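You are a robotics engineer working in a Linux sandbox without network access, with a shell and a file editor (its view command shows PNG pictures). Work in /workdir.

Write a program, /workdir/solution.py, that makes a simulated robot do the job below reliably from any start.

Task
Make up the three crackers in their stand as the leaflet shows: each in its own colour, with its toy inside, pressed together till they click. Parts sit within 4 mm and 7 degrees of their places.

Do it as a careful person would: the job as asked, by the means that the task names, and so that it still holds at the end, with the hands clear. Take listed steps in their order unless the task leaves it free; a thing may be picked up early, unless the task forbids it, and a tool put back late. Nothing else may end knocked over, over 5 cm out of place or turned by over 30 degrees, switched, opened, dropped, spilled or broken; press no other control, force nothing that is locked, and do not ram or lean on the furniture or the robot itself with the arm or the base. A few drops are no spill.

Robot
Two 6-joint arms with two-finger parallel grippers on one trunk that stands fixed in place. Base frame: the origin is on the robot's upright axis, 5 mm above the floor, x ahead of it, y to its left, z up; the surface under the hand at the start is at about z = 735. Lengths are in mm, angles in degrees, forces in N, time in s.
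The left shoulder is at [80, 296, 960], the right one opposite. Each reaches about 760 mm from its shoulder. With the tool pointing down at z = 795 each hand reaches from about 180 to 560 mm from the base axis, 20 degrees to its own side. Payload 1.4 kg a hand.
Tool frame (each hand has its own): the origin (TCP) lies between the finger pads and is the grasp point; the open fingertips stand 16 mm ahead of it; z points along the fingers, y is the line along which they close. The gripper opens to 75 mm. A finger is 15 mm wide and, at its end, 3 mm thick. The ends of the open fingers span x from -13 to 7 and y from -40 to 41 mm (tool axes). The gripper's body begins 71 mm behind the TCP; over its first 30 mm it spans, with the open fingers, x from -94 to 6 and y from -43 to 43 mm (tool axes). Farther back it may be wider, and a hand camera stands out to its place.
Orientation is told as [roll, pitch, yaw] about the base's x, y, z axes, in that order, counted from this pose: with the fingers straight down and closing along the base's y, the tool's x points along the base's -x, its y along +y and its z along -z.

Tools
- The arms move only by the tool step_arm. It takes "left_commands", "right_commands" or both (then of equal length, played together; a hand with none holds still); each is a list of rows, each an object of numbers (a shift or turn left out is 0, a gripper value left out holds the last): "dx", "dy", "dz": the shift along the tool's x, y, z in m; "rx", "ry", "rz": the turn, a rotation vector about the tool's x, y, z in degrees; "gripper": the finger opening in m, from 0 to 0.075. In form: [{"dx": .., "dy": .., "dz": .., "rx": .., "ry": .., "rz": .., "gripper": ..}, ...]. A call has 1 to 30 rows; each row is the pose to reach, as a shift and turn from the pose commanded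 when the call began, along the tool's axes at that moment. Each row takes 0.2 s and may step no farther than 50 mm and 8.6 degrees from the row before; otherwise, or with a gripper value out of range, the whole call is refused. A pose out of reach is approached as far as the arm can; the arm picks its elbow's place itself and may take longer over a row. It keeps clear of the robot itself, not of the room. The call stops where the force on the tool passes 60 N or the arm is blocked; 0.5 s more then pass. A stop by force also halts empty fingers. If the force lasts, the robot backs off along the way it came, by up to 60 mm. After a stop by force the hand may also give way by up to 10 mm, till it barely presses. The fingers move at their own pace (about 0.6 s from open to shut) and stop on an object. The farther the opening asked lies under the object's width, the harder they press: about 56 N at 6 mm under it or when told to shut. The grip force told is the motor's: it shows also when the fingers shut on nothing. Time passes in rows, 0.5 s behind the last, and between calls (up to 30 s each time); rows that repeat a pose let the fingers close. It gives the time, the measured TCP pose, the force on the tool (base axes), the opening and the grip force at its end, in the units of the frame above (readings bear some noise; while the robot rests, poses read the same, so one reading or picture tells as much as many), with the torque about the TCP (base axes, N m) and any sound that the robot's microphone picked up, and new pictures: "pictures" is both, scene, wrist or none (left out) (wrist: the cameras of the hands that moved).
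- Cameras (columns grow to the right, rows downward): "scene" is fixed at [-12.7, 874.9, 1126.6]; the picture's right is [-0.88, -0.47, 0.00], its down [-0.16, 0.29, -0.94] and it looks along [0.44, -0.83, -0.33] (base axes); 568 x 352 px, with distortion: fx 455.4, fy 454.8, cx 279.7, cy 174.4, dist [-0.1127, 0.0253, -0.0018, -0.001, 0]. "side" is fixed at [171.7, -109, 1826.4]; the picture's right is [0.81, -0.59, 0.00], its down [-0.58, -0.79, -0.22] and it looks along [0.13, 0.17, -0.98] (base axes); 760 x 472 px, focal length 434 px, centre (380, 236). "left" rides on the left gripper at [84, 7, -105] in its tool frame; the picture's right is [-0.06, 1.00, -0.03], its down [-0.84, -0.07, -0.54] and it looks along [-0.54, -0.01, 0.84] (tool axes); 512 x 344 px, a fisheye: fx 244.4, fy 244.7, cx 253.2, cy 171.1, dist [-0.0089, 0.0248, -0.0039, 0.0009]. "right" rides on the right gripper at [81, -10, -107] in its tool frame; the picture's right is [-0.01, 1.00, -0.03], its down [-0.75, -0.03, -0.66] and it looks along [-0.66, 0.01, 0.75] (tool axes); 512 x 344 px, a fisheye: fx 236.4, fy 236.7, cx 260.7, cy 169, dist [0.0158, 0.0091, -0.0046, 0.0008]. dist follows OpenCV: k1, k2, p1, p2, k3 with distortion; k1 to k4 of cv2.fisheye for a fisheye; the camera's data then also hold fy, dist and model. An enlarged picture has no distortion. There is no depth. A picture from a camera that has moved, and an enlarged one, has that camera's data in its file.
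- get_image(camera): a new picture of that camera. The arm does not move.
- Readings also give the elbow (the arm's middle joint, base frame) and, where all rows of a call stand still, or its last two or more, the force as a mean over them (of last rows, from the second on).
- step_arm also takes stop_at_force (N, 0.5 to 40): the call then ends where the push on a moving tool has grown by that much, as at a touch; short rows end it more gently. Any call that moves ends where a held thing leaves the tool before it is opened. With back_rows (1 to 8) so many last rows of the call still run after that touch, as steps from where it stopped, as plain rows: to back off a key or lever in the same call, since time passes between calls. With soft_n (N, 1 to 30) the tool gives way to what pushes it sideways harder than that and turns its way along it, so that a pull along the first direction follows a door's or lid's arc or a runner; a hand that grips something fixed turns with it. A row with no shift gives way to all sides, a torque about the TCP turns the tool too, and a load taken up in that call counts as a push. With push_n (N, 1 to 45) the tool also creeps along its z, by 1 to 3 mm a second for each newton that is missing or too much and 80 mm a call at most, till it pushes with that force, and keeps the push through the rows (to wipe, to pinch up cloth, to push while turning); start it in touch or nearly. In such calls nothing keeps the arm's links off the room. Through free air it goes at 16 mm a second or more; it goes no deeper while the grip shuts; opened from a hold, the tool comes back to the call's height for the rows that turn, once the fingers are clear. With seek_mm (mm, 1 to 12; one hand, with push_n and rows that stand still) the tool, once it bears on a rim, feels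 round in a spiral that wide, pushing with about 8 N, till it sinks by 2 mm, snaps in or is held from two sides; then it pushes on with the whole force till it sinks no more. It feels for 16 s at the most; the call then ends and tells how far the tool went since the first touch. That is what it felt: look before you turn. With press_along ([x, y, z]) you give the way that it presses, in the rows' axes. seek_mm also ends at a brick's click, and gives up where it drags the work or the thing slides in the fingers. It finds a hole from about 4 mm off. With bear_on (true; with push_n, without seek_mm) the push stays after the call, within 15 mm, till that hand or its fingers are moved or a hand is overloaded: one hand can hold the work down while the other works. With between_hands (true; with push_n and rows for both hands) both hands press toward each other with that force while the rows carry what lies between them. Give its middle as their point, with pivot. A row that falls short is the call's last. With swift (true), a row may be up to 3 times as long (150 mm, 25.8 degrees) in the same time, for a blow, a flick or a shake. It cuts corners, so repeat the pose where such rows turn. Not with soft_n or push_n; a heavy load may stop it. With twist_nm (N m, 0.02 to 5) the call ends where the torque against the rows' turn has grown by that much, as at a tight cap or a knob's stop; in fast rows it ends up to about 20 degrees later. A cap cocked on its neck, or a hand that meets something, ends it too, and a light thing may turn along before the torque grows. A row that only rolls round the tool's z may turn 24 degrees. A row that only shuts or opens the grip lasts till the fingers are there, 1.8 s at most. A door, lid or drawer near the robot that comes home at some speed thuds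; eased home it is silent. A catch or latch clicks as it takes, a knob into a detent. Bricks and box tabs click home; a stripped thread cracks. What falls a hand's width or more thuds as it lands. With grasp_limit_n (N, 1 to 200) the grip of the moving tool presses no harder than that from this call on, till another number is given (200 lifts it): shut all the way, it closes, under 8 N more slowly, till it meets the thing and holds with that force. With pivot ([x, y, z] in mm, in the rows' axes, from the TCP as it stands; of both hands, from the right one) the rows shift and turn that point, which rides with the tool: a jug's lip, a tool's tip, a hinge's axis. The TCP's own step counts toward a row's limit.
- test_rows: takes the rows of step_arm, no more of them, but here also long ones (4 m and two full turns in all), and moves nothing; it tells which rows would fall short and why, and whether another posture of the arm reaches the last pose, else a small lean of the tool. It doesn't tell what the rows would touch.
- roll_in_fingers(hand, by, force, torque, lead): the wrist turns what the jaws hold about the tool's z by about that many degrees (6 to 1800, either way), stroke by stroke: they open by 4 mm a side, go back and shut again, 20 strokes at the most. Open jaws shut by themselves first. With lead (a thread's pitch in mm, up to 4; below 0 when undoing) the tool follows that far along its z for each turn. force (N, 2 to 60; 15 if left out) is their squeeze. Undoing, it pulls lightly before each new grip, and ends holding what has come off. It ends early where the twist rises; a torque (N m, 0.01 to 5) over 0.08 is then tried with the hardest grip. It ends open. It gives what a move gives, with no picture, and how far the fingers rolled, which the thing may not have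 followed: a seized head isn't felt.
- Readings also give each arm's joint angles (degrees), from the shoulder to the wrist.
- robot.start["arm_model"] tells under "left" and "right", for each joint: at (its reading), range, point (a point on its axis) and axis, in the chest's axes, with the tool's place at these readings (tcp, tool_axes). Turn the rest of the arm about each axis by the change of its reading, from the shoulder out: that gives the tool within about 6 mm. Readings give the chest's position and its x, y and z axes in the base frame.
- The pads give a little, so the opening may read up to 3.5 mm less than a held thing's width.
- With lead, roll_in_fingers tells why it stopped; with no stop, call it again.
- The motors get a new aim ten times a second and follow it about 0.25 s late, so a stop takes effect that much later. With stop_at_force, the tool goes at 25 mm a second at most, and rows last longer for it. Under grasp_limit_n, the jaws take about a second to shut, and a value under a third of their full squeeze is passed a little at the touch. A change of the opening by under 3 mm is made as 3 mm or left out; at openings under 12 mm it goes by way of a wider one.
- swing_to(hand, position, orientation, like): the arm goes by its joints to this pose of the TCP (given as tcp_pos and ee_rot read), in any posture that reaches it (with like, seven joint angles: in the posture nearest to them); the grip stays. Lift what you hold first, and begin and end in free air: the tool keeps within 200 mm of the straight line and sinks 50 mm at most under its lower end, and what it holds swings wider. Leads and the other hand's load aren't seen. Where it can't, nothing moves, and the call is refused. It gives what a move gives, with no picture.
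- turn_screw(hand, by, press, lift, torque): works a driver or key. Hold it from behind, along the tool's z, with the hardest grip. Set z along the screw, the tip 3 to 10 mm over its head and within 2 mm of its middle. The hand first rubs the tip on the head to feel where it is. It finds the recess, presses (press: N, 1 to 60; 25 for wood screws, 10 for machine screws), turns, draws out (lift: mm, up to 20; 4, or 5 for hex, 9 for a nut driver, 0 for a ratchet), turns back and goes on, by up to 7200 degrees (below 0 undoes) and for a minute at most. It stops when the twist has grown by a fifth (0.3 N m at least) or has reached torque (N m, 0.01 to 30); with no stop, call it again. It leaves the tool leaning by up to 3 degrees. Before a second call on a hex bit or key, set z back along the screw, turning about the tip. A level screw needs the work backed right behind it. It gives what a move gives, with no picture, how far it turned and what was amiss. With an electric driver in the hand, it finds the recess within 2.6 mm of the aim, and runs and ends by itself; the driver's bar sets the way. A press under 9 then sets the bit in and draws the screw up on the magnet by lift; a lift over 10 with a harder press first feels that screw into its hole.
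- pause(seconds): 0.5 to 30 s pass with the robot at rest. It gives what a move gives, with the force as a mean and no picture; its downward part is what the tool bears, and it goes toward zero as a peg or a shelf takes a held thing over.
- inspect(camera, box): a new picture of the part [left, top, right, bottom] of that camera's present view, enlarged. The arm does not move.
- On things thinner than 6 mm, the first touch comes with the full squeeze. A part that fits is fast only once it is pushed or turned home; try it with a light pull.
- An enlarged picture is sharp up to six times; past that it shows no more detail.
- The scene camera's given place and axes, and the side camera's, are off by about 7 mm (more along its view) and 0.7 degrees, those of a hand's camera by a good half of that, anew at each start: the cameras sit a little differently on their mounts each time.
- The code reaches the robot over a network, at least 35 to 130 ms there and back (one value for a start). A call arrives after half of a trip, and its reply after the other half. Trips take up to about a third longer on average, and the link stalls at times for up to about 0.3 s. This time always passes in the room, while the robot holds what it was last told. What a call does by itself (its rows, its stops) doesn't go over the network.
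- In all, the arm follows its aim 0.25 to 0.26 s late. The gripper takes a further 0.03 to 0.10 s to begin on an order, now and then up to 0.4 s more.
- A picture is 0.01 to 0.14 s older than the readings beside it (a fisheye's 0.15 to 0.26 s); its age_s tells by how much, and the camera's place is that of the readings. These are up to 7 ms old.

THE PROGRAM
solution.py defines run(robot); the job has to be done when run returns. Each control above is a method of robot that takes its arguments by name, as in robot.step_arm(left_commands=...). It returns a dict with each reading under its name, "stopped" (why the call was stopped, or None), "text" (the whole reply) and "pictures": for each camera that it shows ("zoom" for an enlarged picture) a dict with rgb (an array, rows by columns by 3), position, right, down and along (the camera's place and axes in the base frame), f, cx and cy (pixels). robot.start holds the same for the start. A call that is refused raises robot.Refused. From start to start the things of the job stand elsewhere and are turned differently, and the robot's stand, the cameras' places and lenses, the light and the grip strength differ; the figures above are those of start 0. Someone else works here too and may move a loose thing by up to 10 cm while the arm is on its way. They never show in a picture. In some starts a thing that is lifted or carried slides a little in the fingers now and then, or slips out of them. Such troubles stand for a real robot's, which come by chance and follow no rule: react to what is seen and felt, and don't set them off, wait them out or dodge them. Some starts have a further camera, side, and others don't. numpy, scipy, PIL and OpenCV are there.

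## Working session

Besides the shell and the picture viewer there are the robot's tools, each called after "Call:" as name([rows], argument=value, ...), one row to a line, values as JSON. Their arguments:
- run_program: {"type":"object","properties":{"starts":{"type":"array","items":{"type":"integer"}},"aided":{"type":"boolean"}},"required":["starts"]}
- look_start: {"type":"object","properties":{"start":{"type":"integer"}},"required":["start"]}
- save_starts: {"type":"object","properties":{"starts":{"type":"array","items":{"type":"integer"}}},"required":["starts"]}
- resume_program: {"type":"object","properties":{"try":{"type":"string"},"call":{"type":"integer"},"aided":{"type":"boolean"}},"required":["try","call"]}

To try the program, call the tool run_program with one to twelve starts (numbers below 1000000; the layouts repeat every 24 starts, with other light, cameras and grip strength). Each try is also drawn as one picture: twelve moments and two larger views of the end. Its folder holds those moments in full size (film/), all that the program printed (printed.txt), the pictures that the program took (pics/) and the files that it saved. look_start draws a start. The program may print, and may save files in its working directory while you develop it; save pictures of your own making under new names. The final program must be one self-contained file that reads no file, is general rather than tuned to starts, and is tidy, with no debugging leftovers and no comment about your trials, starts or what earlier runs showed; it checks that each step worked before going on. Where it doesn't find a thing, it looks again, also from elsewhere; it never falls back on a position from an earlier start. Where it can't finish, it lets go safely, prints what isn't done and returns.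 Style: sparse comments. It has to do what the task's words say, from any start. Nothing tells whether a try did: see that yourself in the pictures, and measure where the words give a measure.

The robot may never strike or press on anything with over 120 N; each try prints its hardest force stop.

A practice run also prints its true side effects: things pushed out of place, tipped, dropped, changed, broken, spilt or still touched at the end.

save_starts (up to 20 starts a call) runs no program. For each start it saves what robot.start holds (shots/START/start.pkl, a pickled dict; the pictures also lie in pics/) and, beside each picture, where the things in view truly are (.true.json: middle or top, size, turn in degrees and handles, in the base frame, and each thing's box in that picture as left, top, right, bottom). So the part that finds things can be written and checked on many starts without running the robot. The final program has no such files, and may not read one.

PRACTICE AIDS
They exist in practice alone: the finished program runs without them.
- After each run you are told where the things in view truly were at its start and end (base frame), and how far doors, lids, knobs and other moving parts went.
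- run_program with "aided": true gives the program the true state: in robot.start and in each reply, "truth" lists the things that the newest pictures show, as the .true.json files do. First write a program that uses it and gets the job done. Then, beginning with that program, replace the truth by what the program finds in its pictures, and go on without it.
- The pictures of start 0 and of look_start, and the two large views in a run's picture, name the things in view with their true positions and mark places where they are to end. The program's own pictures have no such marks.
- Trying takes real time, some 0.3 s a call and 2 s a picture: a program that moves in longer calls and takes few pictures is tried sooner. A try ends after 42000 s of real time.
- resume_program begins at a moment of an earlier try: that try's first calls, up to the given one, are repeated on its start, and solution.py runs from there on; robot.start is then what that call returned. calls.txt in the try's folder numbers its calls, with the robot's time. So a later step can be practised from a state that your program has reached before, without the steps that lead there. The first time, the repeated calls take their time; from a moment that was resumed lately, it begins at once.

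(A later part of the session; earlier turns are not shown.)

```bash
cd /workdir && sed -n 420,500p src/p8_job.py; cat src/p7_plan.py src/p3_arm.py
```

```text
    # ---- the order of work

    def step(self):
        """Work on the easiest part of the leaflet's first unfinished step."""
        room, kind = self.room, next(key[0] for key in PARTS if key not in self.done)
        things = [thing for key, thing in room.things.items() if key[0] == kind and key not in self.done]
        if not things:
            raise Trouble(f"a {kind} is nowhere to be seen")
        for thing in things:
            if engaged(thing, seat(room, *thing.key)):
                return self.tamp(thing)
        plan = cheapest(plan_for(room, thing, seat(room, *thing.key)) for thing in things)
        wanted = plan.thing
        for other in sorted(room.others(wanted), key=lambda other: other.bulk(wanted.p[None])[0])[:3]:
            if np.isinf(plan.cost) and other.key not in self.done | {STAND}:
                plan = plan_aside(room, other)
        if np.isinf(plan.cost):
            raise Trouble(f"neither hand can take the {wanted}")
        if self.grasp(plan):
            self.lift(plan.arm)
            if plan.final:
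                self.place(plan.arm)
            else:
                room.detours[plan.thing.key] += 1
                self.set_down(plan.arm, plan.goal)

    def let_go(self):
        """Set down whatever is held and bring both hands clear."""
        for arm in self.arms:
            if arm.held and engaged(arm.load, seat(self.room, *arm.held.key)):
                self.release(arm, arm.load, arm.gap + 12)
            if arm.held and arm.gap > 5:
                with contextlib.suppress(Trouble):
                    self.lift(arm, 45)
                    self.park(self.partner(arm))
                    self.set_down(arm)
            if arm.held:
                arm.fingers(min(arm.gap + 20, 75))
                arm.held = None
            if self.room.gap(arm, arm.joints, arm.gap) < 15:
                self.back_off(arm)
        self.park(*self.arms)

    def work(self):
        self.first_survey()
        troubles = 0
        for _ in range(60):
            try:
                if troubles:
                    self.let_go()
                    self.survey(thorough=troubles > 1)
                if len(self.done) == len(PARTS):
                    return
                self.step()
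                self.park(*self.arms)
                troubles = 0
            except (Trouble, self.robot.Refused) as error:
                troubles += 1
                if troubles > 5:
                    raise
                print(f"Looking again: {error}.")


def run(robot):
    job = Job(robot)
    try:
        job.work()
    except (Trouble, robot.Refused) as error:
        print(f"Giving up: {error}.")
    with contextlib.suppress(Trouble, robot.Refused):
        job.let_go()
    left = [str(Thing(*key)) for key in PARTS if key not in job.done]
    print(f"Not in place: {', '.join(left)}." if left else "All three crackers are made up.")


# ---------------------------------------------------------------- choosing grasps

# heights above a part's underside at which it can be gripped, with their cost
GRIP_HEIGHTS = {"foot": {54: 0, 11: 2}, "tube": {68: 0, 52: .3, 36: 1, 20: 2}, "crown": {56: 0, 12: 3},
                "die": {12: 0}, "bell": {13: 0}, "toadstool": {15.5: 0}}
BACK_OFF = 55
HOVER = {"foot": 45, "toy": 40, "tube": 60, "crown": 40}
DEPTH = {"foot": Stand.SOCKET_DEPTH, "toy": 0, "tube": PLUG, "crown": PLUG}
PUSH_FITS = "tube", "crown"


def grips(thing):
    """Tool poses on an upright thing, in its axes, and their cost."""
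    toy = thing.kind == "toy"
    heights = GRIP_HEIGHTS[str(thing) if toy else thing.kind]
    depths = {9: 0} if toy else {1: 0, 8: 1.5}
    sides = np.arange(0, 360, 90) if str(thing) == "die" else [0]
    height, depth, lean, side = lattice(list(heights), list(depths), np.arange(-180, 180, 10), sides).T
    R = spin(Z, side) @ spin(Y, -lean) @ DOWN
    p = Z * (height[:, None] - thing.shape.height / 2) * thing.size - apply(R, np.c_[depth / 3 - 3, 0 * depth, depth])
    return R, p, np.array([heights[h] + depths[d] for h, d in zip(height, depth)])


def turns_of(thing):
    """The orientations in which the thing looks the same."""
    if str(thing) == "die":
        return thing.R[None]
    return thing.R @ spin(Z, heading(thing.R[2]) + np.arange(0, 360, 10))


class Options:
    """For each grip, the cheapest way for an arm to have it on a thing at rest, and to come and go."""

    def __init__(self, room, arm, thing, grip_R, grip_p, wanted=None, rise=40, least=1.2, push=0.):
        self.arm, self.thing = arm, thing
        turns, things = turns_of(thing), room.others(thing) + [thing]
        R, p = turns @ grip_R[:, None], thing.p + apply(turns, grip_p[:, None])
        joints = np.array([arm.solve(R, p + shift) for shift in (0, Z * rise, *(-R[..., 2] * d for d in (18, 36, BACK_OFF)))])
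        leeway = arm.leeway(joints).min(0)
        if wanted is not None:
            leeway[~wanted] = -1
        k = np.nonzero(leeway > 3)
        cost, opening = np.full(leeway.shape, np.inf), np.zeros(leeway.shape)
        strain = jacobian(arm.hand, joints[0][k], thing.p)[..., 2] * -push * np.degrees(1) / STIFFNESS
        leeway[k] = np.minimum(leeway[k], arm.leeway(joints[0][k] + strain))
        cost[k] = 12 / np.maximum(leeway[k], 1) + (angle(R[k][..., 2], -Z) / 60) ** 2 + (norm(strain[:, 3:]) / 8) ** 2
        k = np.nonzero(leeway > 3)
        clear = room.gap(arm, joints[0][k], 2 * thing.radius + 7, things) > least
        k, gaps = (k[0][clear], k[1][clear]), np.full(leeway.shape, -9.)
        for width in 2 * thing.radius + np.array([7, 11, 18]):
            gap = room.gap(arm, joints[[0, 2, 3, 4]][:, k[0], k[1]], width, things).min(0)
            gap = np.minimum(gap, room.gap(arm, joints[1][k], 2 * thing.radius, things[:-1])) + width / 1000
            opening[k], gaps[k] = np.where(gap > gaps[k], width, opening[k]), np.maximum(gap, gaps[k])
        cost = np.where(gaps > least, cost + 15 / np.maximum(gaps, 1) + 6 * np.maximum(1 - gaps, 0), np.inf)
        best = np.arange(len(cost)), cost.argmin(1)
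        self.cost, self.R, self.p, self.opening, self.gap = cost[best], R[best], p[best], opening[best], gaps[best]


def base_key(kind, colour):
    return STAND if kind == "foot" else ("tube" if kind == "crown" else "foot", colour)


def seat(room, kind, colour):
    """Where a part belongs, from the part that it rests on."""
    part, base = Thing(kind, colour, room.size), room.things[base_key(kind, colour)]
    if kind == "foot":
        point = [(COLOURS.index(colour) - 1) * Stand.PITCH, Stand.SOCKET_Y, 10 - Stand.SOCKET_DEPTH]
    else:
        point = Z * (base.shape.height / 2 - (0 if kind == "toy" else PLUG))
    return part.at(spin(Z, heading(room.things[STAND].R[:, 0])), base.world(point) + Z * part.height / 2)


def rests(room, thing, lying, count=8):
    """Poses in which the thing could be set down on free parts of the mat."""
    points = TABLE[::2, ::2].reshape(-1, 3) + Z * (room.floor + 15)
    points = points[room.off_mat(points) < -thing.reach - 12 * lying]
    space = room.clearance(room.arms[0], np.c_[points, np.zeros(len(points))][:, None], [], ground=False)
    space = np.min([space, *(other.bulk(points) - 15 * (other.key == STAND) for other in room.others(thing))], 0)
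    poses = []
    for _ in range(count):
        if space.max() > (thing.reach if lying else thing.radius) + 8:
            spot = points[space.argmax()]
            space[norm(points - spot) < 70] = 0
            for yaw in np.arange(0, 360, 60 if lying else 120 if str(thing) == "die" else 360) + room.rng.uniform(0, 60):
                poses.append(thing.at(spin(Z, yaw) @ spin(X, thing.lying * lying), spot))
                poses[-1].p[2] = room.floor + poses[-1].stature
    return poses


class Plan:
    """The cheapest grip and arm that serve both to take a thing and to put it somewhere."""

    def __init__(self, takes, puts, grip_cost):
        costs = np.array([take.cost + put.cost + grip_cost for take, put in zip(takes, puts)])
        i, k = np.unravel_index(costs.argmin(), costs.shape)
        self.cost, self.arm, self.thing, self.goal, self.final = costs[i, k], takes[i].arm, takes[i].thing, puts[i].thing, True
        self.R, self.p, self.opening = takes[i].R[k], takes[i].p[k], takes[i].opening[k]


def cheapest(plans):
    return min(plans, key=lambda plan: plan.cost)


def plan_for(room, thing, goal):
    """Take the thing straight to its goal or, where that is awkward, to a rest for a new grip."""
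    grip_R, grip_p, cost = grips(thing)
    cost = cost + room.rng.random(len(cost)) * room.mishaps[thing.key]
    takes = [Options(room, arm, thing, grip_R, grip_p) for arm in room.arms]
    puts = [Options(room, arm, goal, grip_R, grip_p, rise=HOVER[goal.kind]) for arm in room.arms]
    best = Plan(takes, puts, cost)
    for lying, bearable in (False, 16), (True, 40):
        if best.cost > bearable + 10 * room.detours[thing.key]:
            for rest in rests(room, thing, lying, 4 if lying else 8):
                between = [Options(room, take.arm, rest, grip_R, grip_p, np.minimum(take.cost, put.cost) < 30)
                           for take, put in zip(takes, puts)]
                plan = Plan(takes, between, cost)
                plan.cost += min(Plan(between, puts, cost).cost, 60) + 3 + 10 * room.detours[thing.key]
                plan.final = False
                best = cheapest([best, plan])
    return best


def plan_aside(room, thing):
    """Take a thing that is in the way to any free place."""
    grip_R, grip_p, cost = grips(thing)
    takes = [Options(room, arm, thing, grip_R, grip_p) for arm in room.arms]
    plans = [Plan(takes, [Options(room, take.arm, rest, grip_R, grip_p, take.cost < 30) for take in takes], cost)
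             for lying in (False, True) for rest in rests(room, thing, lying, 5) if norm(rest.p - thing.p) > 60]
    best = cheapest(plans + [Plan(takes, takes, np.inf)])
    best.final = False
    return best


# ---------------------------------------------------------------- the arms

STIFFNESS = np.radians([80, 80, 80, 11, 10, 10]) * 1000
FRICTION = np.array([.27, .8, .6, .5, .42, .38])
# rows: joint offsets, sag per N m, play, the camera's turn and shift on its bracket, the base's turn and shift
USUAL_ERRORS = np.array([[0, .2, 0, 0, 0, 0], [0, .045, .03, .33, .5, 0], [.15, 0, 0, .08, .1, 0], [0] * 6, [0, -1.1, 0, 0, 0, 0]])
ERROR_SPREAD = np.array([[.7, .7, .7, 3, 3, 3], [.01, .02, .02, .15, .2, .1], [.04, .02, .02, .05, .05, .05],
                         [.35, .35, .35, 6, 6, 6], [.35, .35, .01, 5, 5, 5]])
# sections of a finger: tool z, least tool x, thickness
FINGER = np.array([(-71, -93, 22), (-56, -93, 22), (-38, -45, 17), (-5, -17, 6), (16, -3, 3)], float)
WIDE_VIEW = [90, 0, 430, 228]


class Trouble(Exception):
    """A step did not work out."""


def jacobian(hand, q, point=None):
    """Shift of a point on the tool, and the tool's turn, for a degree of each joint."""
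    _, p, points, axes = chain(hand, q)
    point = p if point is None else point
    return np.concatenate([np.radians(np.cross(axes, point[..., None, :] - points)), axes], -1)


def true_joints(hand, q, slack, errors, strain=0):
    R, _, points, axes = chain(hand, q)
    middles = np.array([points[0], (points[1] + points[2]) / 2, (points[2] + points[3]) / 2,
                        .3 * points[3] + .7 * points[4], points[4] + 35 * R[:, 2], points[4] + 70 * R[:, 2]])
    weights = np.triu(np.tile([0, 14.4, 9.6, 4.6, 3.9, 6.9], (6, 1)))
    load = ((np.cross(weights @ middles - weights.sum(1)[:, None] * points, -Z) * axes).sum(1) + strain) / 1000
    return q + errors[0] + errors[1] * load + errors[2] * np.r_[slack, np.tanh(load[1:] / .05)]


class Arm:
    """q holds the joint angles as read and aim those last commanded; paths are given in true angles."""

    def __init__(self, robot, hand, sounds):
        self.robot, self.hand, self.lens = robot, hand, robot.start["pictures"][hand]
        self.errors, self.lag = USUAL_ERRORS.copy(), np.array([-FRICTION, FRICTION])
        self.white = np.full(3, 180, np.float32)
        self.q, self.slack, self.strain, self.held, self.sounds, self.still = None, 0., np.zeros(6), None, sounds, True
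        self.read(robot.start)
        self.aim = self.q
        (R, p), (camera_R, camera_p) = chain(hand, self.q)[:2], camera_pose(self.lens)
        self.mount = R.T @ camera_R, (camera_p - p) @ R

    def read(self, reply):
        self.reply, side, key = reply, SIDE[self.hand], self.hand + "_"
        q = (np.delete(reply[key + "joint angles"], 2) - [0, 0, 0, 0, 90, 0]) * [side, 1, 1, 1, side, side]
        R, p = chain(self.hand, q)[:2]
        told = Rotation.from_euler("xyz", reply[key + "ee_rot"], degrees=True).as_matrix() @ DOWN
        weight = np.repeat([.3, 1], 3)
        J = jacobian(self.hand, q) * weight
        q = q + np.linalg.solve(J @ J.T + np.eye(6), J @ (np.r_[reply[key + "tcp_pos"] - p, turn_of(told @ R.T)] * weight))
        if self.q is not None:
            self.slack = np.clip(self.slack - (q - self.q)[0] / USUAL_ERRORS[2, 0], -1, 1)
        self.q, self.gap = q, reply[key + "finger_gap"]
        self.force = np.array(reply.get(key + "mean force", reply[key + "wrist_force"]))
        self.listen(reply)

    def listen(self, reply):
        heard = " ".join(re.findall("heard.*", reply.get("text", ""))).replace("snap", "click")
        self.sounds.update(sound for sound in ("click", "pop") if sound in heard)
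        return reply

    @property
    def joints(self):
        return true_joints(self.hand, self.q, self.slack, self.errors, self.strain)

    @property
    def pose(self):
        return self.forward(self.joints)

    @property
    def load(self):
        """The held thing where it is now."""
        R, p = self.pose
        return self.held.at(R @ self.held.R, p + R @ self.held.p)

    def hold(self, thing):
        R, p = self.pose
        self.held = thing.at(R.T @ thing.R, (thing.p - p) @ R)

    def base(self, errors=None):
        """The turn and shift from where the arm should stand to where it does."""
        error = (self.errors if errors is None else errors)[4]
        R = turn(error[:3])
        return R, error[3:] + shoulder(self.hand) - R @ shoulder(self.hand)

    def forward(self, joints, errors=None):
        (R, p), (base_R, base_p) = chain(self.hand, joints)[:2], self.base(errors)
        return base_R @ R, p @ base_R.T + base_p

    def solve(self, R, p):
        base_R, base_p = self.base()
        return joints_for(self.hand, base_R.T @ R, (p - base_p) @ base_R)

    def leeway(self, joints):
        """Degrees left to the nearest joint limit, or to a straight elbow."""
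        q = joints - self.errors[0]
        return np.nan_to_num(np.minimum(np.minimum(q - LOWEST, HIGHEST - q).min(-1), q[..., 2] - 22), nan=-1)

    def bracket(self, errors=None):
        error = (self.errors if errors is None else errors)[3]
        return turn(error[:3]) @ self.mount[0], self.mount[1] + error[3:]

    def camera(self, joints, errors=None):
        (R, p), (camera_R, camera_p) = self.forward(joints, errors), self.bracket(errors)
        return R @ camera_R, p + R @ camera_p

    def send(self, aims, opening=None, pace=1., **options):
        """Command joint angles, through rows as short as step_arm wants them."""
        aims = np.vstack([self.aim, np.clip(aims, LOWEST, HIGHEST)])
        fine = []
        for a, b in zip(aims, aims[1:]):
            rate = (b - a) @ jacobian(self.hand, np.linspace(a, b, 5))
            count = int(max(norm(rate[:, :3]).max() / 42, norm(rate[:, 3:]).max() / 7.5) / pace) + 1
            fine.extend(np.linspace(a, b, count + 1)[1:])
        for first in range(0, len(fine), 30):
            part = np.array(fine[first:first + 30])
            (R, p), (Rs, ps) = chain(self.hand, self.aim)[:2], chain(self.hand, part)[:2]
            rows = [dict(zip(("dx", "dy", "dz", "rx", "ry", "rz"), row), **{} if opening is None else
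                         {"gripper": float(np.clip(opening, 0, 75)) / 1000})
                    for row in np.c_[(ps - p) @ R / 1000, turn_of(R.T @ Rs)].tolist()]
            self.read(self.robot.step_arm(**{self.hand + "_commands": rows}, **options))
            self.aim, self.still, why = part[-1], abs(part[-1] - self.aim).max() < .5, self.reply["stopped"]
            if why or abs(self.aim - self.q + self.strain / STIFFNESS).max() > (25 if self.strain.any() else 9):
                self.take_up()
                raise Trouble(f"the {self.hand} arm was stopped: {why or 'it fell short'}")

    def take_up(self):
        """Make the commanded pose the one that the arm is in."""
        self.aim, self.strain, key = self.q, np.zeros(6), self.hand + "_"
        with contextlib.suppress(self.robot.Refused):
            self.read(self.robot.swing_to(hand=self.hand, position=list(self.reply[key + "tcp_pos"]),
                                          orientation=list(self.reply[key + "ee_rot"]), like=list(self.reply[key + "joint angles"])))

    def follow(self, path, **options):
        """Go through joint angles, leading each joint by the lag that its friction has shown."""
        goals = np.atleast_2d(path) - (self.joints - self.q)
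        aims, before, lead = [], self.q, np.clip(self.aim - self.q, *self.lag)
        for goal in goals:
            way = np.sign(goal - before) * (abs(goal - before) > .04)
            wanted = np.where(way == 0, .8 * lead + .2 * self.lag.mean(0), np.where(way > 0, *self.lag[::-1]))
            if not aims:
                aims.append(before + .8 * wanted + .2 * self.lag.mean(0))
            before, lead = goal, wanted
            aims.append(goal + lead)
        self.send(aims, **options)
        self.lag += .6 * np.clip(goals[-1] - self.q, -.6, .6) * [way < 0, way > 0]
        half = np.clip((self.lag[1] - self.lag[0]) / 2, .2 * FRICTION, 3 * FRICTION)
        self.lag = np.clip(self.lag.mean(0), -2.5, 2.5) + [-half, half]

    def line(self, R, p, step=8):
        from_R, from_p = self.pose
        twist = turn_of(R @ from_R.T)
        shares = np.linspace(0, 1, int(max(norm(p - from_p) / step, norm(twist) / 4)) + 2)[1:, None]
        path = self.solve(turn(shares * twist) @ from_R, from_p + shares * (p - from_p))
        if np.isnan(path).any() or self.leeway(path).min() < -2:
            raise Trouble(f"the {self.hand} arm cannot reach there")
        self.follow(path)

    def settle(self, R, p, tolerance, point=np.zeros(3), tries=6):
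        """Go straight to a pose, correcting until this point of the tool is near enough."""
        for _ in range(tries):
            self.line(R, p)
            now_R, now_p = self.pose
            if norm((now_p - p + (now_R - R) @ point) * [1, 1, .5]) < tolerance:
                break

    def ease(self, R, p):
        """One slow move that may end in a touch, and so teaches nothing about friction."""
        lag = self.lag.copy()
        self.line(R, p, 1.5)
        self.lag = lag

    def press(self, R, p, point, force):
        """Push down through the point, keeping the tool's axes and its place in plan."""
        strain = force * np.degrees(jacobian(self.hand, self.joints, point)[:, 2])
        miss = self.solve(R, np.r_[p[:2], self.pose[1][2]]) - true_joints(self.hand, self.q, self.slack, self.errors, strain)
        more, self.strain = strain - self.strain, strain
        self.send(np.linspace(self.aim, self.aim + np.nan_to_num(miss) * .5 - more / STIFFNESS, 3)[1:])

    def fingers(self, opening, **options):
        self.send([self.aim] * 3, opening, **options)

    def photo(self, box=WIDE_VIEW):
        if not self.still:
            self.send([self.aim])
        photo = Photo(self.listen(self.robot.inspect(camera=self.hand, box=box))["pictures"]["zoom"])
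        photo.arm, photo.q, photo.slack, photo.gap = self, self.q, self.slack, self.gap
        self.register(photo)
        return photo

    def register(self, photo):
        """Give a photo its pose and white, and mask the hand in it."""
        photo.white, (photo.R, photo.p) = self.white, self.bracket()
        pieces = [lattice([-88, 6], [-44, 44], [-92, -62]), lattice([-73, -15], [-30, 30], [-140, -92])]
        for side, k in itertools.product((-1, 1), range(len(FINGER) - 1)):
            pieces.append(np.vstack([lattice([x - 1.5, 7.5], side * (photo.gap / 2 + np.array([-1, thick + 1.5])), [z + 1])
                                     for z, x, thick in FINGER[k:k + 2]]))
        mask = np.ones(photo.rgb.shape[:2], np.uint8)
        for piece in pieces:
            cv2.fillConvexPoly(mask, cv2.convexHull(photo.project(piece)[0].round().astype(np.int32)), 0)
        photo.free = mask > 0
        photo.R, photo.p = self.camera(true_joints(self.hand, photo.q, photo.slack, self.errors, self.strain))

    def close_up(self, things, margin=10):
        """A photo of just the part of the view that holds the things."""
        points = np.vstack([thing.surface for thing in things])
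        R, p = self.camera(self.joints)
        v, lens = (points - p) @ R, self.lens
        v[:, 2] = np.maximum(v[:, 2], 20)
        K = np.array([[lens["f"], 0, lens["cx"]], [0, lens.get("fy", lens["f"]), lens["cy"]], [0, 0, 1]])
        pixels = cv2.fisheye.distortPoints(v[None, :, :2] / v[None, :, 2:], K, np.array(lens["dist"], float))[0]
        size = np.array(lens["rgb"].shape[1::-1])
        half = np.clip(np.ptp(pixels, axis=0).max() / 2 + margin * lens["f"] / norm(v).min(), 20, 130)
        middle = np.clip((pixels.min(0) + pixels.max(0)) / 2, [half + 30, half], size - [half + 30, half])
        return self.photo(np.r_[middle - half, middle + half].round().astype(int).tolist())
```

```bash
cd /workdir && cat src/p5_room.py src/p6_find.py
```

```text
# ---------------------------------------------------------------- what is where

MAT_THICKNESS = 9
PLUG = 9.8
OTHER_HAND = np.array([(-10, 0, -20, 60), (-44, 0, -80, 75), (30, 0, -120, 30), (92, 0, -120, 40)])


def hand_balls(arm, opening):
    """The hand as balls (x, y, z, radius) in the tool frame, with more margin the farther from the tips."""
    balls = []
    for z in (14.5, 10, 5, 0, -6, -13, -21, -30, -40, -51, -62):
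        back, thick = (np.interp(z, FINGER[:, 0], FINGER[:, k]) for k in (1, 2))
        for x in np.linspace(back + thick / 2, 6 - thick / 2, int((6 - back) / max(5, thick)) + 1):
            balls += [(x, side * (opening + thick) / 2, z, thick / 2) for side in (-1, 1)]
    balls += [(x, y, -79, 18) for x, y in lattice(np.linspace(-80, -6, 4), np.linspace(-46, 46, 5))]
    balls += [(-44, 0, z, 36) for z in (-110, -140, -170)] + [(-80, 0, -106, 20)]
    R, p = arm.bracket()
    camera = np.r_[p - 19 * R[:, 2], 26]
    return np.vstack([balls, camera, np.linspace(np.r_[camera[:3], 12], [0, 0, camera[2], 12], 6)])


def arm_balls(arm, joints):
    _, _, points, axes = chain(arm.hand, joints)
    root, elbow, wrist, knuckle = (points[..., k, :] for k in (1, 2, 3, 4))
    centres = [knuckle, knuckle - 68 * axes[..., 4, :], *np.linspace(wrist, elbow, 6), *np.linspace(elbow, root, 6)[1:]]
    return np.concatenate([np.stack(centres, -2), np.full(joints.shape[:-1] + (len(centres), 1), 50)], -1)


def thing_balls(thing):
    heights = np.linspace(-1, 1, 3) * max(thing.shape.height / 2 - thing.shape.radius / 2, 0)
    return np.c_[thing.world(heights[:, None] * Z), np.full(3, thing.radius * 1.12)]


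def placed(balls, R, p):
    centres = balls[:, :3] @ inverse(R) + p[..., None, :]
    return np.concatenate([centres, np.broadcast_to(balls[:, 3:], centres.shape[:-1] + (1,))], -1)


def find_leaflets(points, floor):
    """The slanting leaflets, each as the planes (normals, offsets) that enclose it."""
    rng, leaflets, points = np.random.default_rng(0), [], points[(points[:, 2] > floor + 20) & (points[:, 2] < floor + 270)]
    while len(points) > 25 and len(leaflets) < 2:
        a, b = points[rng.integers(len(points), size=(2, 3000))]
        fronts = unit(np.cross(b - a, Z))
        normals = -np.sign(fronts[:, :1]) * fronts * .866 + Z / 2
        near = abs(points @ normals.T - (normals * a).sum(1)) < 2
        near &= (norm(points[:, None] - a) < 400) & (abs(fronts[:, 0]) > .5)
        k = (np.where(points[:, 2] > floor + 75, 1, .3) @ near).argmax()
        if (points[near[:, k], 2] > floor + 75).sum() < 7:
            break
        along, front = unit(np.cross(Z, normals[k])), normals[k] @ a[k]
        low, high = np.percentile(points[near[:, k]] @ along, [1.5, 98.5])
        leaflets.append((np.array([normals[k], along, -along, Z]),
                         np.array([front + 1, max(high + 22, low + 400), -min(low - 22, high - 400), floor + 268])))
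        points = points[(points @ leaflets[-1][0].T - leaflets[-1][1]).max(1) > 10]
    return leaflets


class Room:
    """The things found so far and everything else that the arms must keep off."""

    def __init__(self, arms):
        self.arms, self.things, self.leaflets, self.clutter = arms, {}, [], None
        self.floor, self.mat, self.size, self.rng = 750., None, 1., np.random.default_rng(0)
        self.mishaps, self.detours = dict.fromkeys(PARTS, 0), dict.fromkeys(PARTS, 0)

    def add(self, thing):
        self.things[thing.key] = thing
        return thing

    def others(self, thing):
        return [t for t in self.things.values() if t.key != thing.key]

    def ground(self, points):
        """The height of the mat or the table under points."""
        if self.mat is None:
            return np.full(points.shape[:-1], self.floor)
        return self.floor - MAT_THICKNESS * np.clip(self.off_mat(points) / 4 - .5, 0, 1)

    def bed(self, thing, points):
        """The height at which the thing would come to rest at each point."""
        height = self.ground(points)
        for other in self.others(thing):
            if other.key == STAND or (thing.kind, other.kind) == ("toy", "foot") and other.axis[2] > .98:
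                over = (abs(other.local(points * [1, 1, 0] + other.p * Z)) < [other.shape.extent(X), other.shape.radius, 9]).all(-1)
                height = np.where(over, other.p[2] + other.height / 2, height)
        return height

    def off_mat(self, points):
        R, middle, half = self.mat
        return (abs((points[..., :2] - middle) @ R) - half).max(-1)

    def nearness(self, points):
        """1 on the mat and less away from it, where other work lies about."""
        return 1. if self.mat is None else 1 / (1 + (np.maximum(self.off_mat(points), 0) / 220) ** 2)

    def clearance(self, arm, balls, things=None, ground=True):
        """The least gap between each set of balls and the room."""
        points, radii = balls[..., :3], balls[..., 3]
        gaps = box_distance(points - [0, 0, 450], np.array([140, 400, 450]))
        if ground:
            gaps = np.minimum(gaps, points[..., 2] - self.ground(points))
        for normals, offsets in self.leaflets:
            gaps = np.minimum(gaps, (points @ normals.T - offsets).max(-1))
        other = self.arms[arm is self.arms[0]]
        for ball in np.vstack([arm_balls(other, other.joints), placed(OTHER_HAND, *other.pose)]):
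            gaps = np.minimum(gaps, norm(points - ball[:3]) - ball[3])
        for thing in self.things.values() if things is None else things:
            near = norm(points - thing.p) < thing.reach + radii + 30
            gaps[near] = np.minimum(gaps[near], thing.distance(points[near]))
        if self.clutter is not None:
            low = points[..., 2] - radii < self.floor + 100
            gaps[low] = np.minimum(gaps[low], self.clutter.query(points[low], distance_upper_bound=60)[0])
        return (gaps - radii).min(-1)

    def gap(self, arm, joints, opening, things=None, load=None):
        """The clearance of the arm, and of a load given in the tool frame, at each set of joint angles."""
        balls = np.vstack([hand_balls(arm, opening)] + ([thing_balls(load)] if load else []))
        balls = np.concatenate([placed(balls, *arm.forward(joints)), arm_balls(arm, joints)[..., :8, :]], -2)
        return self.clearance(arm, balls, things)

    def viewpoint(self, arm, things, elevation, eyes=(), balls=np.zeros((0, 4)), keep_off=np.zeros((0, 4))):
        """Joint angles for a clear view of the things, at right angles in plan to the views from the other eyes."""
        points = np.vstack([thing.surface[::4] for thing in things])
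        middle, others = points.mean(0), [t for t in self.things.values() if all(t.key != thing.key for thing in things)]
        q = self.rng.uniform([-80, -50, 30, -60, -80, -105], [80, 70, 150, 80, 80, 105], (120000, 6))
        q[:, 0] += heading(middle - shoulder(arm.hand))
        R, p = arm.camera(q)
        aside, cost = angle(R @ [0, -.25, 1], middle - p), norm(middle - p) / 130 + norm(q - arm.joints) / 300
        cost += (aside / 25) ** 2 + ((90 - angle(p - middle, Z) - elevation) / 22) ** 2
        for eye in eyes:
            cost += 2.5 * np.cos(np.radians(heading(p - middle) - heading(eye - middle))) ** 2
        k = np.flatnonzero((aside < 30) & (abs(angle(R @ [0, 1, .25], middle - p) - 90) < 13) & (arm.leeway(q) > 4))
        k = k[np.argsort(cost[k])[:2500]]
        k = k[self.gap(arm, q[k], arm.gap) > 35]
        own = np.concatenate([placed(OTHER_HAND, *arm.forward(q[k])), arm_balls(arm, q[k])], 1)
        k = k[(norm(own[:, :, None, :3] - keep_off[:, :3]) - own[:, :, None, 3] - keep_off[:, 3] > 30).all((1, 2))][:120]
        if not len(k):
            raise Trouble(f"the {arm.hand} hand has no view of the {things[0]}")
        return q[min(k, key=lambda i: cost[i] + 7 * screened(points, p[i], others, balls).mean())]

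    def route(self, arm, goal, opening):
        """Joint angles to pass through on a clear way to the goal."""
        rng, ends = self.rng, np.array([arm.joints, goal])
        (R, p), end_gaps = arm.forward(ends), self.gap(arm, ends, opening, load=arm.held)
        nodes = [ends] + [arm.solve(R, p + Z * up - unit((p - shoulder(arm.hand)) * [1, 1, 0]) * back)
                          for up, back in ((50, 0), (110, 0), (60, 60), (120, 80), (200, 60))]
        for margin, spread in (25, 18), (15, 30), (8, 45):
            nodes.append(ends[0] + rng.random((150, 1)) * (ends[1] - ends[0]) + rng.normal(0, spread, (150, 6)))
            q = np.vstack(nodes[1:])
            q = q[arm.leeway(q) > 3]
            q = np.vstack([ends, q[self.gap(arm, q, opening, load=arm.held) > margin]])
            marks = np.c_[arm.forward(q)[1], q * [3, 3, 2, 2, 2, 1]]
            lengths, checked = norm(marks[:, None] - marks) + 40, set()
            for _ in range(250):
                before = dijkstra(lengths, indices=1, return_predecessors=True)[1]
                way = [0]
                while before[way[-1]] >= 0:
                    way.append(before[way[-1]])
                for a, b in set(zip(way, way[1:])) - checked:
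                    path = np.linspace(q[a], q[b], int(lengths[a, b] / 14))
                    away = norm(np.c_[arm.forward(path)[1], path][:, None] - np.c_[p, ends])
                    if (self.gap(arm, path, opening, load=arm.held) < np.minimum((end_gaps - 2 + away / 8).min(1), margin)).any():
                        lengths[a, b] = lengths[b, a] = 0
                        break
                    checked.add((a, b))
                else:
                    if way[-1] == 1:
                        return q[way[1:]]
                    break
        raise Trouble(f"no clear way for the {arm.hand} arm")


# ---------------------------------------------------------------- finding things

CELL = 5
TABLE = lattice(np.arange(130, 860, CELL), np.arange(-760, 760, CELL), [0]).reshape(-1, 1520 // CELL, 3)
CUBE_TURNS = Rotation.create_group("O").as_matrix()


def best_views(photos, point, count, others=()):
    worth = np.array([photo.lookup(point + 12 * ring(np.arange(0, 360, 90)))[1].mean() * photo.f / norm(point - photo.p)
                      * (1.1 - screened(point[None], photo.p, others, photo.balls)[0]) for photo in photos])
    return [photos[k] for k in np.argsort(-worth)[:count] if worth[k] > 0]


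def main_paint(thing):
    special = {"stand": WOOD, "die": DARK, "bell": BRASS, "toadstool": ORANGE}
    return special[str(thing)] if str(thing) in special else COLOURS.index(thing.colour)


def agreement(thing, places, photos):
    """How well the photos show the thing's paints, and nothing like it round about, were it at each of these places."""
    points, paints, squareness = thing.shape.aspects
    offsets, kinds = points @ thing.R.T * thing.size, paints[:, None] == np.unique(paints)
    hits, total = np.zeros((2, len(places), kinds.shape[1])) + [[[0]], [[1e-9]]]
    halo = 0
    for photo in photos:
        eye = unit(thing.local(photo.p))
        weight = squareness[(Shape.BEARINGS @ eye).argmax()]
        k = np.flatnonzero(weight)
        index, shown = photo.lookup(places[:, None] + offsets[k])
        hits += (photo.paints[index + (paints[k],)] * (shown * weight[k])) @ kinds[k] / 255
        total += (shown * weight[k]) @ kinds[k]
        around = [way * (thing.shape.extent(way) + 4) for way in ring(np.arange(0, 360, 36)) @ align(Z, eye).T]
        index, shown = photo.lookup(places[:, None] + thing.world(around) - thing.p)
        halo += (photo.paints[index + (main_paint(thing),)] * shown).mean(1) / 255 / len(photos)
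    return np.exp((np.log(hits / total + .03) * total ** .4).sum(1) / (total ** .4).sum(1)) * (1 - halo) ** 2


def seeds(room, thing, photos, count):
    """The places where the photos best agree on the thing's main paint."""
    paint = main_paint(thing)
    points = TABLE + Z * (room.bed(thing, TABLE)[..., None] + (18 if thing.kind in ("toy", "stand") else 25))
    hits, total = np.zeros((2,) + TABLE.shape[:2])
    for photo in photos:
        index, shown = photo.lookup(points)
        weight = shown * (300 / norm(points - photo.p)) ** 3
        hits += cv2.blur(photo.paints[..., paint], (7, 7))[index] * weight / 255
        total += weight
    share = hits / (total + .1) * room.nearness(points)
    for normals, offsets in room.leaflets:
        share[(points @ normals.T - offsets).max(-1) < 6] = 0
    for other in room.others(thing):
        near = norm(points - other.p) < other.reach + 10
        share[near] *= other.bulk(points[near]) > 3
    width = thing.radius / CELL
    share = ndimage.gaussian_filter(share, .5 * width) - (thing.kind == "toy") * ndimage.gaussian_filter(share, 1.5 * width)
    peaks = (share == ndimage.maximum_filter(share, 7)) & (share > .005)
    return points[peaks][np.argsort(-share[peaks])[:count]]


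def resting_turns(thing):
    """Orientations to try, in groups: upright, lying, and odd ones."""
    if thing.kind == "stand":
        return [spin(Z, np.arange(0, 360, 8))]
    if str(thing) == "die":
        return [np.vstack([spin(Z, np.arange(0, 180, 18)) @ align(up, Z) for up in (Z, X, Y, -Y, -Z)])]
    odd = [spin(Z, np.arange(0, 360, 45)) @ spin(X, lean) for lean in (45, 130)] + [spin(X, [180])]
    return [spin(X, [0]), spin(Z, np.arange(0, 360, 20)) @ spin(X, thing.lying), np.vstack(odd)]


def read_die(die, photos, others=()):
    """The same die, turned so that its pips match the photos."""
    normals = np.vstack([np.eye(3), -np.eye(3)])
    faces = np.array([lattice(*[np.linspace(-7.5, 7.5, 10)] * 2, [die.shape.radius]) @ align(Z, n).T for n in normals])
    shades = np.zeros(faces.shape[:2])
    for photo in photos:
        points = die.world(faces)
        shown = photo.lookup(points)[1] & ~screened(points.reshape(-1, 3), photo.p, others, photo.balls).reshape(6, -1)
        grey = photo.colours(photo.project(points)[0]).mean(2)
        grey = (grey - (grey * shown).sum(1, keepdims=True) / (shown.sum(1, keepdims=True) + 1e-9)) * shown
        facing = np.maximum(normals @ unit(die.local(photo.p)) - .25, 0) * shown.mean(1)
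        shades += unit(grey) * facing[:, None] * photo.f / norm(photo.p - die.p)
    pips = np.exp(-(norm((faces @ CUBE_TURNS[:, None])[..., None, :] - die.shape.pips).min(-1) / 2.3) ** 2)
    return die.at(die.R @ CUBE_TURNS[(unit(pips - pips.mean(2, keepdims=True)) * shades).sum((1, 2)).argmin()], die.p)


def guesses_at(room, thing, seed, views):
    """The best resting pose of each group near the seed, the likeliest first."""
    step = 2.2 if str(thing) == "die" else thing.radius / (4 if thing.kind in ("stand", "toy") else 3)
    grid, guesses = lattice(*[np.arange(-4, 5) * step] * 2, [-9, 9] if thing.kind == "stand" else [0]), []
    for turns in resting_turns(thing):
        trials = [thing.at(R, seed) for R in turns]
        for trial in trials:
            places = seed + grid
            places[:, 2] = room.bed(thing, places) + trial.stature + grid[:, 2]
            scores = agreement(trial, places, views)
            trial.p, trial.merit = places[scores.argmax()], scores.max() * room.nearness(seed)
        guesses.append(ranked(trials)[0])
    return ranked(guesses)


def ranked(things):
    return sorted(things, key=lambda thing: -thing.merit)


def candidates(room, thing, photos, count):
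    """Likely poses of a thing, each with its merit."""
    others = room.others(thing)
    sites = [guesses_at(room, thing, seed, views) for seed in seeds(room, thing, photos, 2 * count + 2)
             if (views := best_views(photos, seed, 5, others))]
    sites.sort(key=lambda site: -site[0].merit)
    return ranked(judge(guess, photos, others) for site in sites[:count] for guess in site
                  if guess.merit > max(.6 * site[0].merit, .4 * sites[0][0].merit))


def judge(guess, photos, others):
    """Fit a guess to the photos and rate it."""
    views = best_views(photos, guess.p, 5, others)
    if not views:
        return guess.at(guess.R, guess.p)
    stand, noise = guess.kind == "stand", max(.2, .3 * norm(views[0].p - guess.p) / views[0].f)
    if str(guess) == "die":
        guess = read_die(fit(guess, views, others, (4, 2), noise=noise), views, others)
    spans = (25, 12, 6, 3) if stand else (6, 3) if guess.kind == "toy" else (12, 6, 3)
    thing = fit(guess, views, others, spans, sizing=5 if stand else 1e-3, noise=noise)
    askew = abs(angle(thing.axis, Z) - [0, thing.lying, 180 * (thing.lying == 90)]).min()
    thing.merit = thing.support * agreement(thing, thing.p[None], views)[0] * np.interp(askew, [10, 25], [1, .75])
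    return thing


def overlap(a, b):
    return norm(a.p - b.p) < a.reach + b.reach and min(a.bulk(b.surface).min(), b.bulk(a.surface).min(), a.bulk(b.p[None])[0]) < -5


def find(room, keys, photos, count=4):
    """Look for things in wide photos, and add to the room those that show clearly."""
    pool = [t for key in keys for t in candidates(room, Thing(*key, room.size), photos, count)]
    found = []
    for thing in sorted(pool, key=lambda t: -t.merit * room.nearness(t.p)):
        lift = thing.p[2] - thing.stature - room.floor
        if (thing.merit > .15 and thing.key not in found and (thing.kind == "stand" or -15 < lift < 28)
                and not any(overlap(thing, other) for other in room.others(thing))):
            found.append(room.add(thing).key)


def find_mat(room, photos):
    """The axes, middle and half size of the grey mat that the stand is on, from its edges against the paler table."""
    middle, axes, best = room.things[STAND].p, [np.arange(-n, n + 1) * CELL for n in (140, 60)], (0, None)
    points, rise, weight = TABLE + Z * room.floor, np.zeros((2,) + TABLE.shape[:2]), .3
    for photo in photos:
        index, shown = photo.lookup(points)
        colours = photo.rgb[index] / photo.white
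        worth = ndimage.binary_erosion(shown & (colours.min(2) > .65 * colours.max(2))) * (400 / norm(points - photo.p)) ** 2
        rise, weight = rise + np.clip(np.gradient(np.log(colours[..., 0] + .1)), -.1, .1) * worth, weight + worth
    for R in spin(Z, np.arange(50, 130, .7))[:, :2, :2]:
        cells = (middle[:2] + lattice(*axes) @ R.T - TABLE[0, 0, :2]) / CELL
        along, across = (R.T @ [ndimage.map_coordinates(r / weight, cells.T, order=1) for r in rise]).reshape(2, len(axes[0]), -1)
        sums = along.cumsum(1) + across.cumsum(0)
        for i, j in itertools.product(range(138, 156), range(52, 60)):
            boxes = sums[i:, j:] - sums[:-i, j:] - sums[i:, :-j] + sums[:-i, :-j]
            if boxes.max() > best[0]:
                (a, b), half = np.unravel_index(boxes.argmax(), boxes.shape), np.array([i, j]) * CELL / 2
                best = boxes.max(), (R, middle[:2] + R @ (half + [axes[0][a], axes[1][b]]), half)
    return best[1]


def find_table(room, photos):
    """The cells of the pale table top."""
    votes = 0
    for photo in photos:
        index, shown = photo.lookup(TABLE + Z * room.floor)
        colours = photo.rgb[index] / photo.white
        votes = votes + shown * ((colours.min(2) > np.maximum(.8 * colours.max(2), .4)) - .7)
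    labels = ndimage.label(ndimage.binary_opening((votes > 0) | (room.off_mat(TABLE) < 0), iterations=3))[0]
    cells = np.argwhere(labels == np.bincount(labels[labels > 0]).argmax())[:, ::-1]
    return TABLE[cv2.fillConvexPoly(np.zeros(labels.shape, np.uint8), cv2.convexHull(np.int32(cells)), 1) > 0]


def find_clutter(room, photos):
    """Points above the table that look coloured in nearly every photo and belong to no known thing."""
    points = (find_table(room, photos)[:, None] + Z * (room.floor + np.arange(0, 70, 6)[:, None])).reshape(-1, 3)
    things = list(room.things.values())
    for exact in (False, True):
        hits, total = np.zeros((2, len(points)))
        for photo in photos:
            index, shown = photo.lookup(points)
            if exact:
                shown[shown] = ~screened(photo.p + 1.5 * (points[shown] - photo.p), photo.p, things)
            hits += shown & (photo.paints[..., :IVORY].max(2) > 150)[index]
            total += shown
        points = points[(hits >= 3) & (hits > .8 * total)]
        for thing in things:
            points = points[thing.bulk(points) > 6]
    return cKDTree(points) if len(points) else None
```

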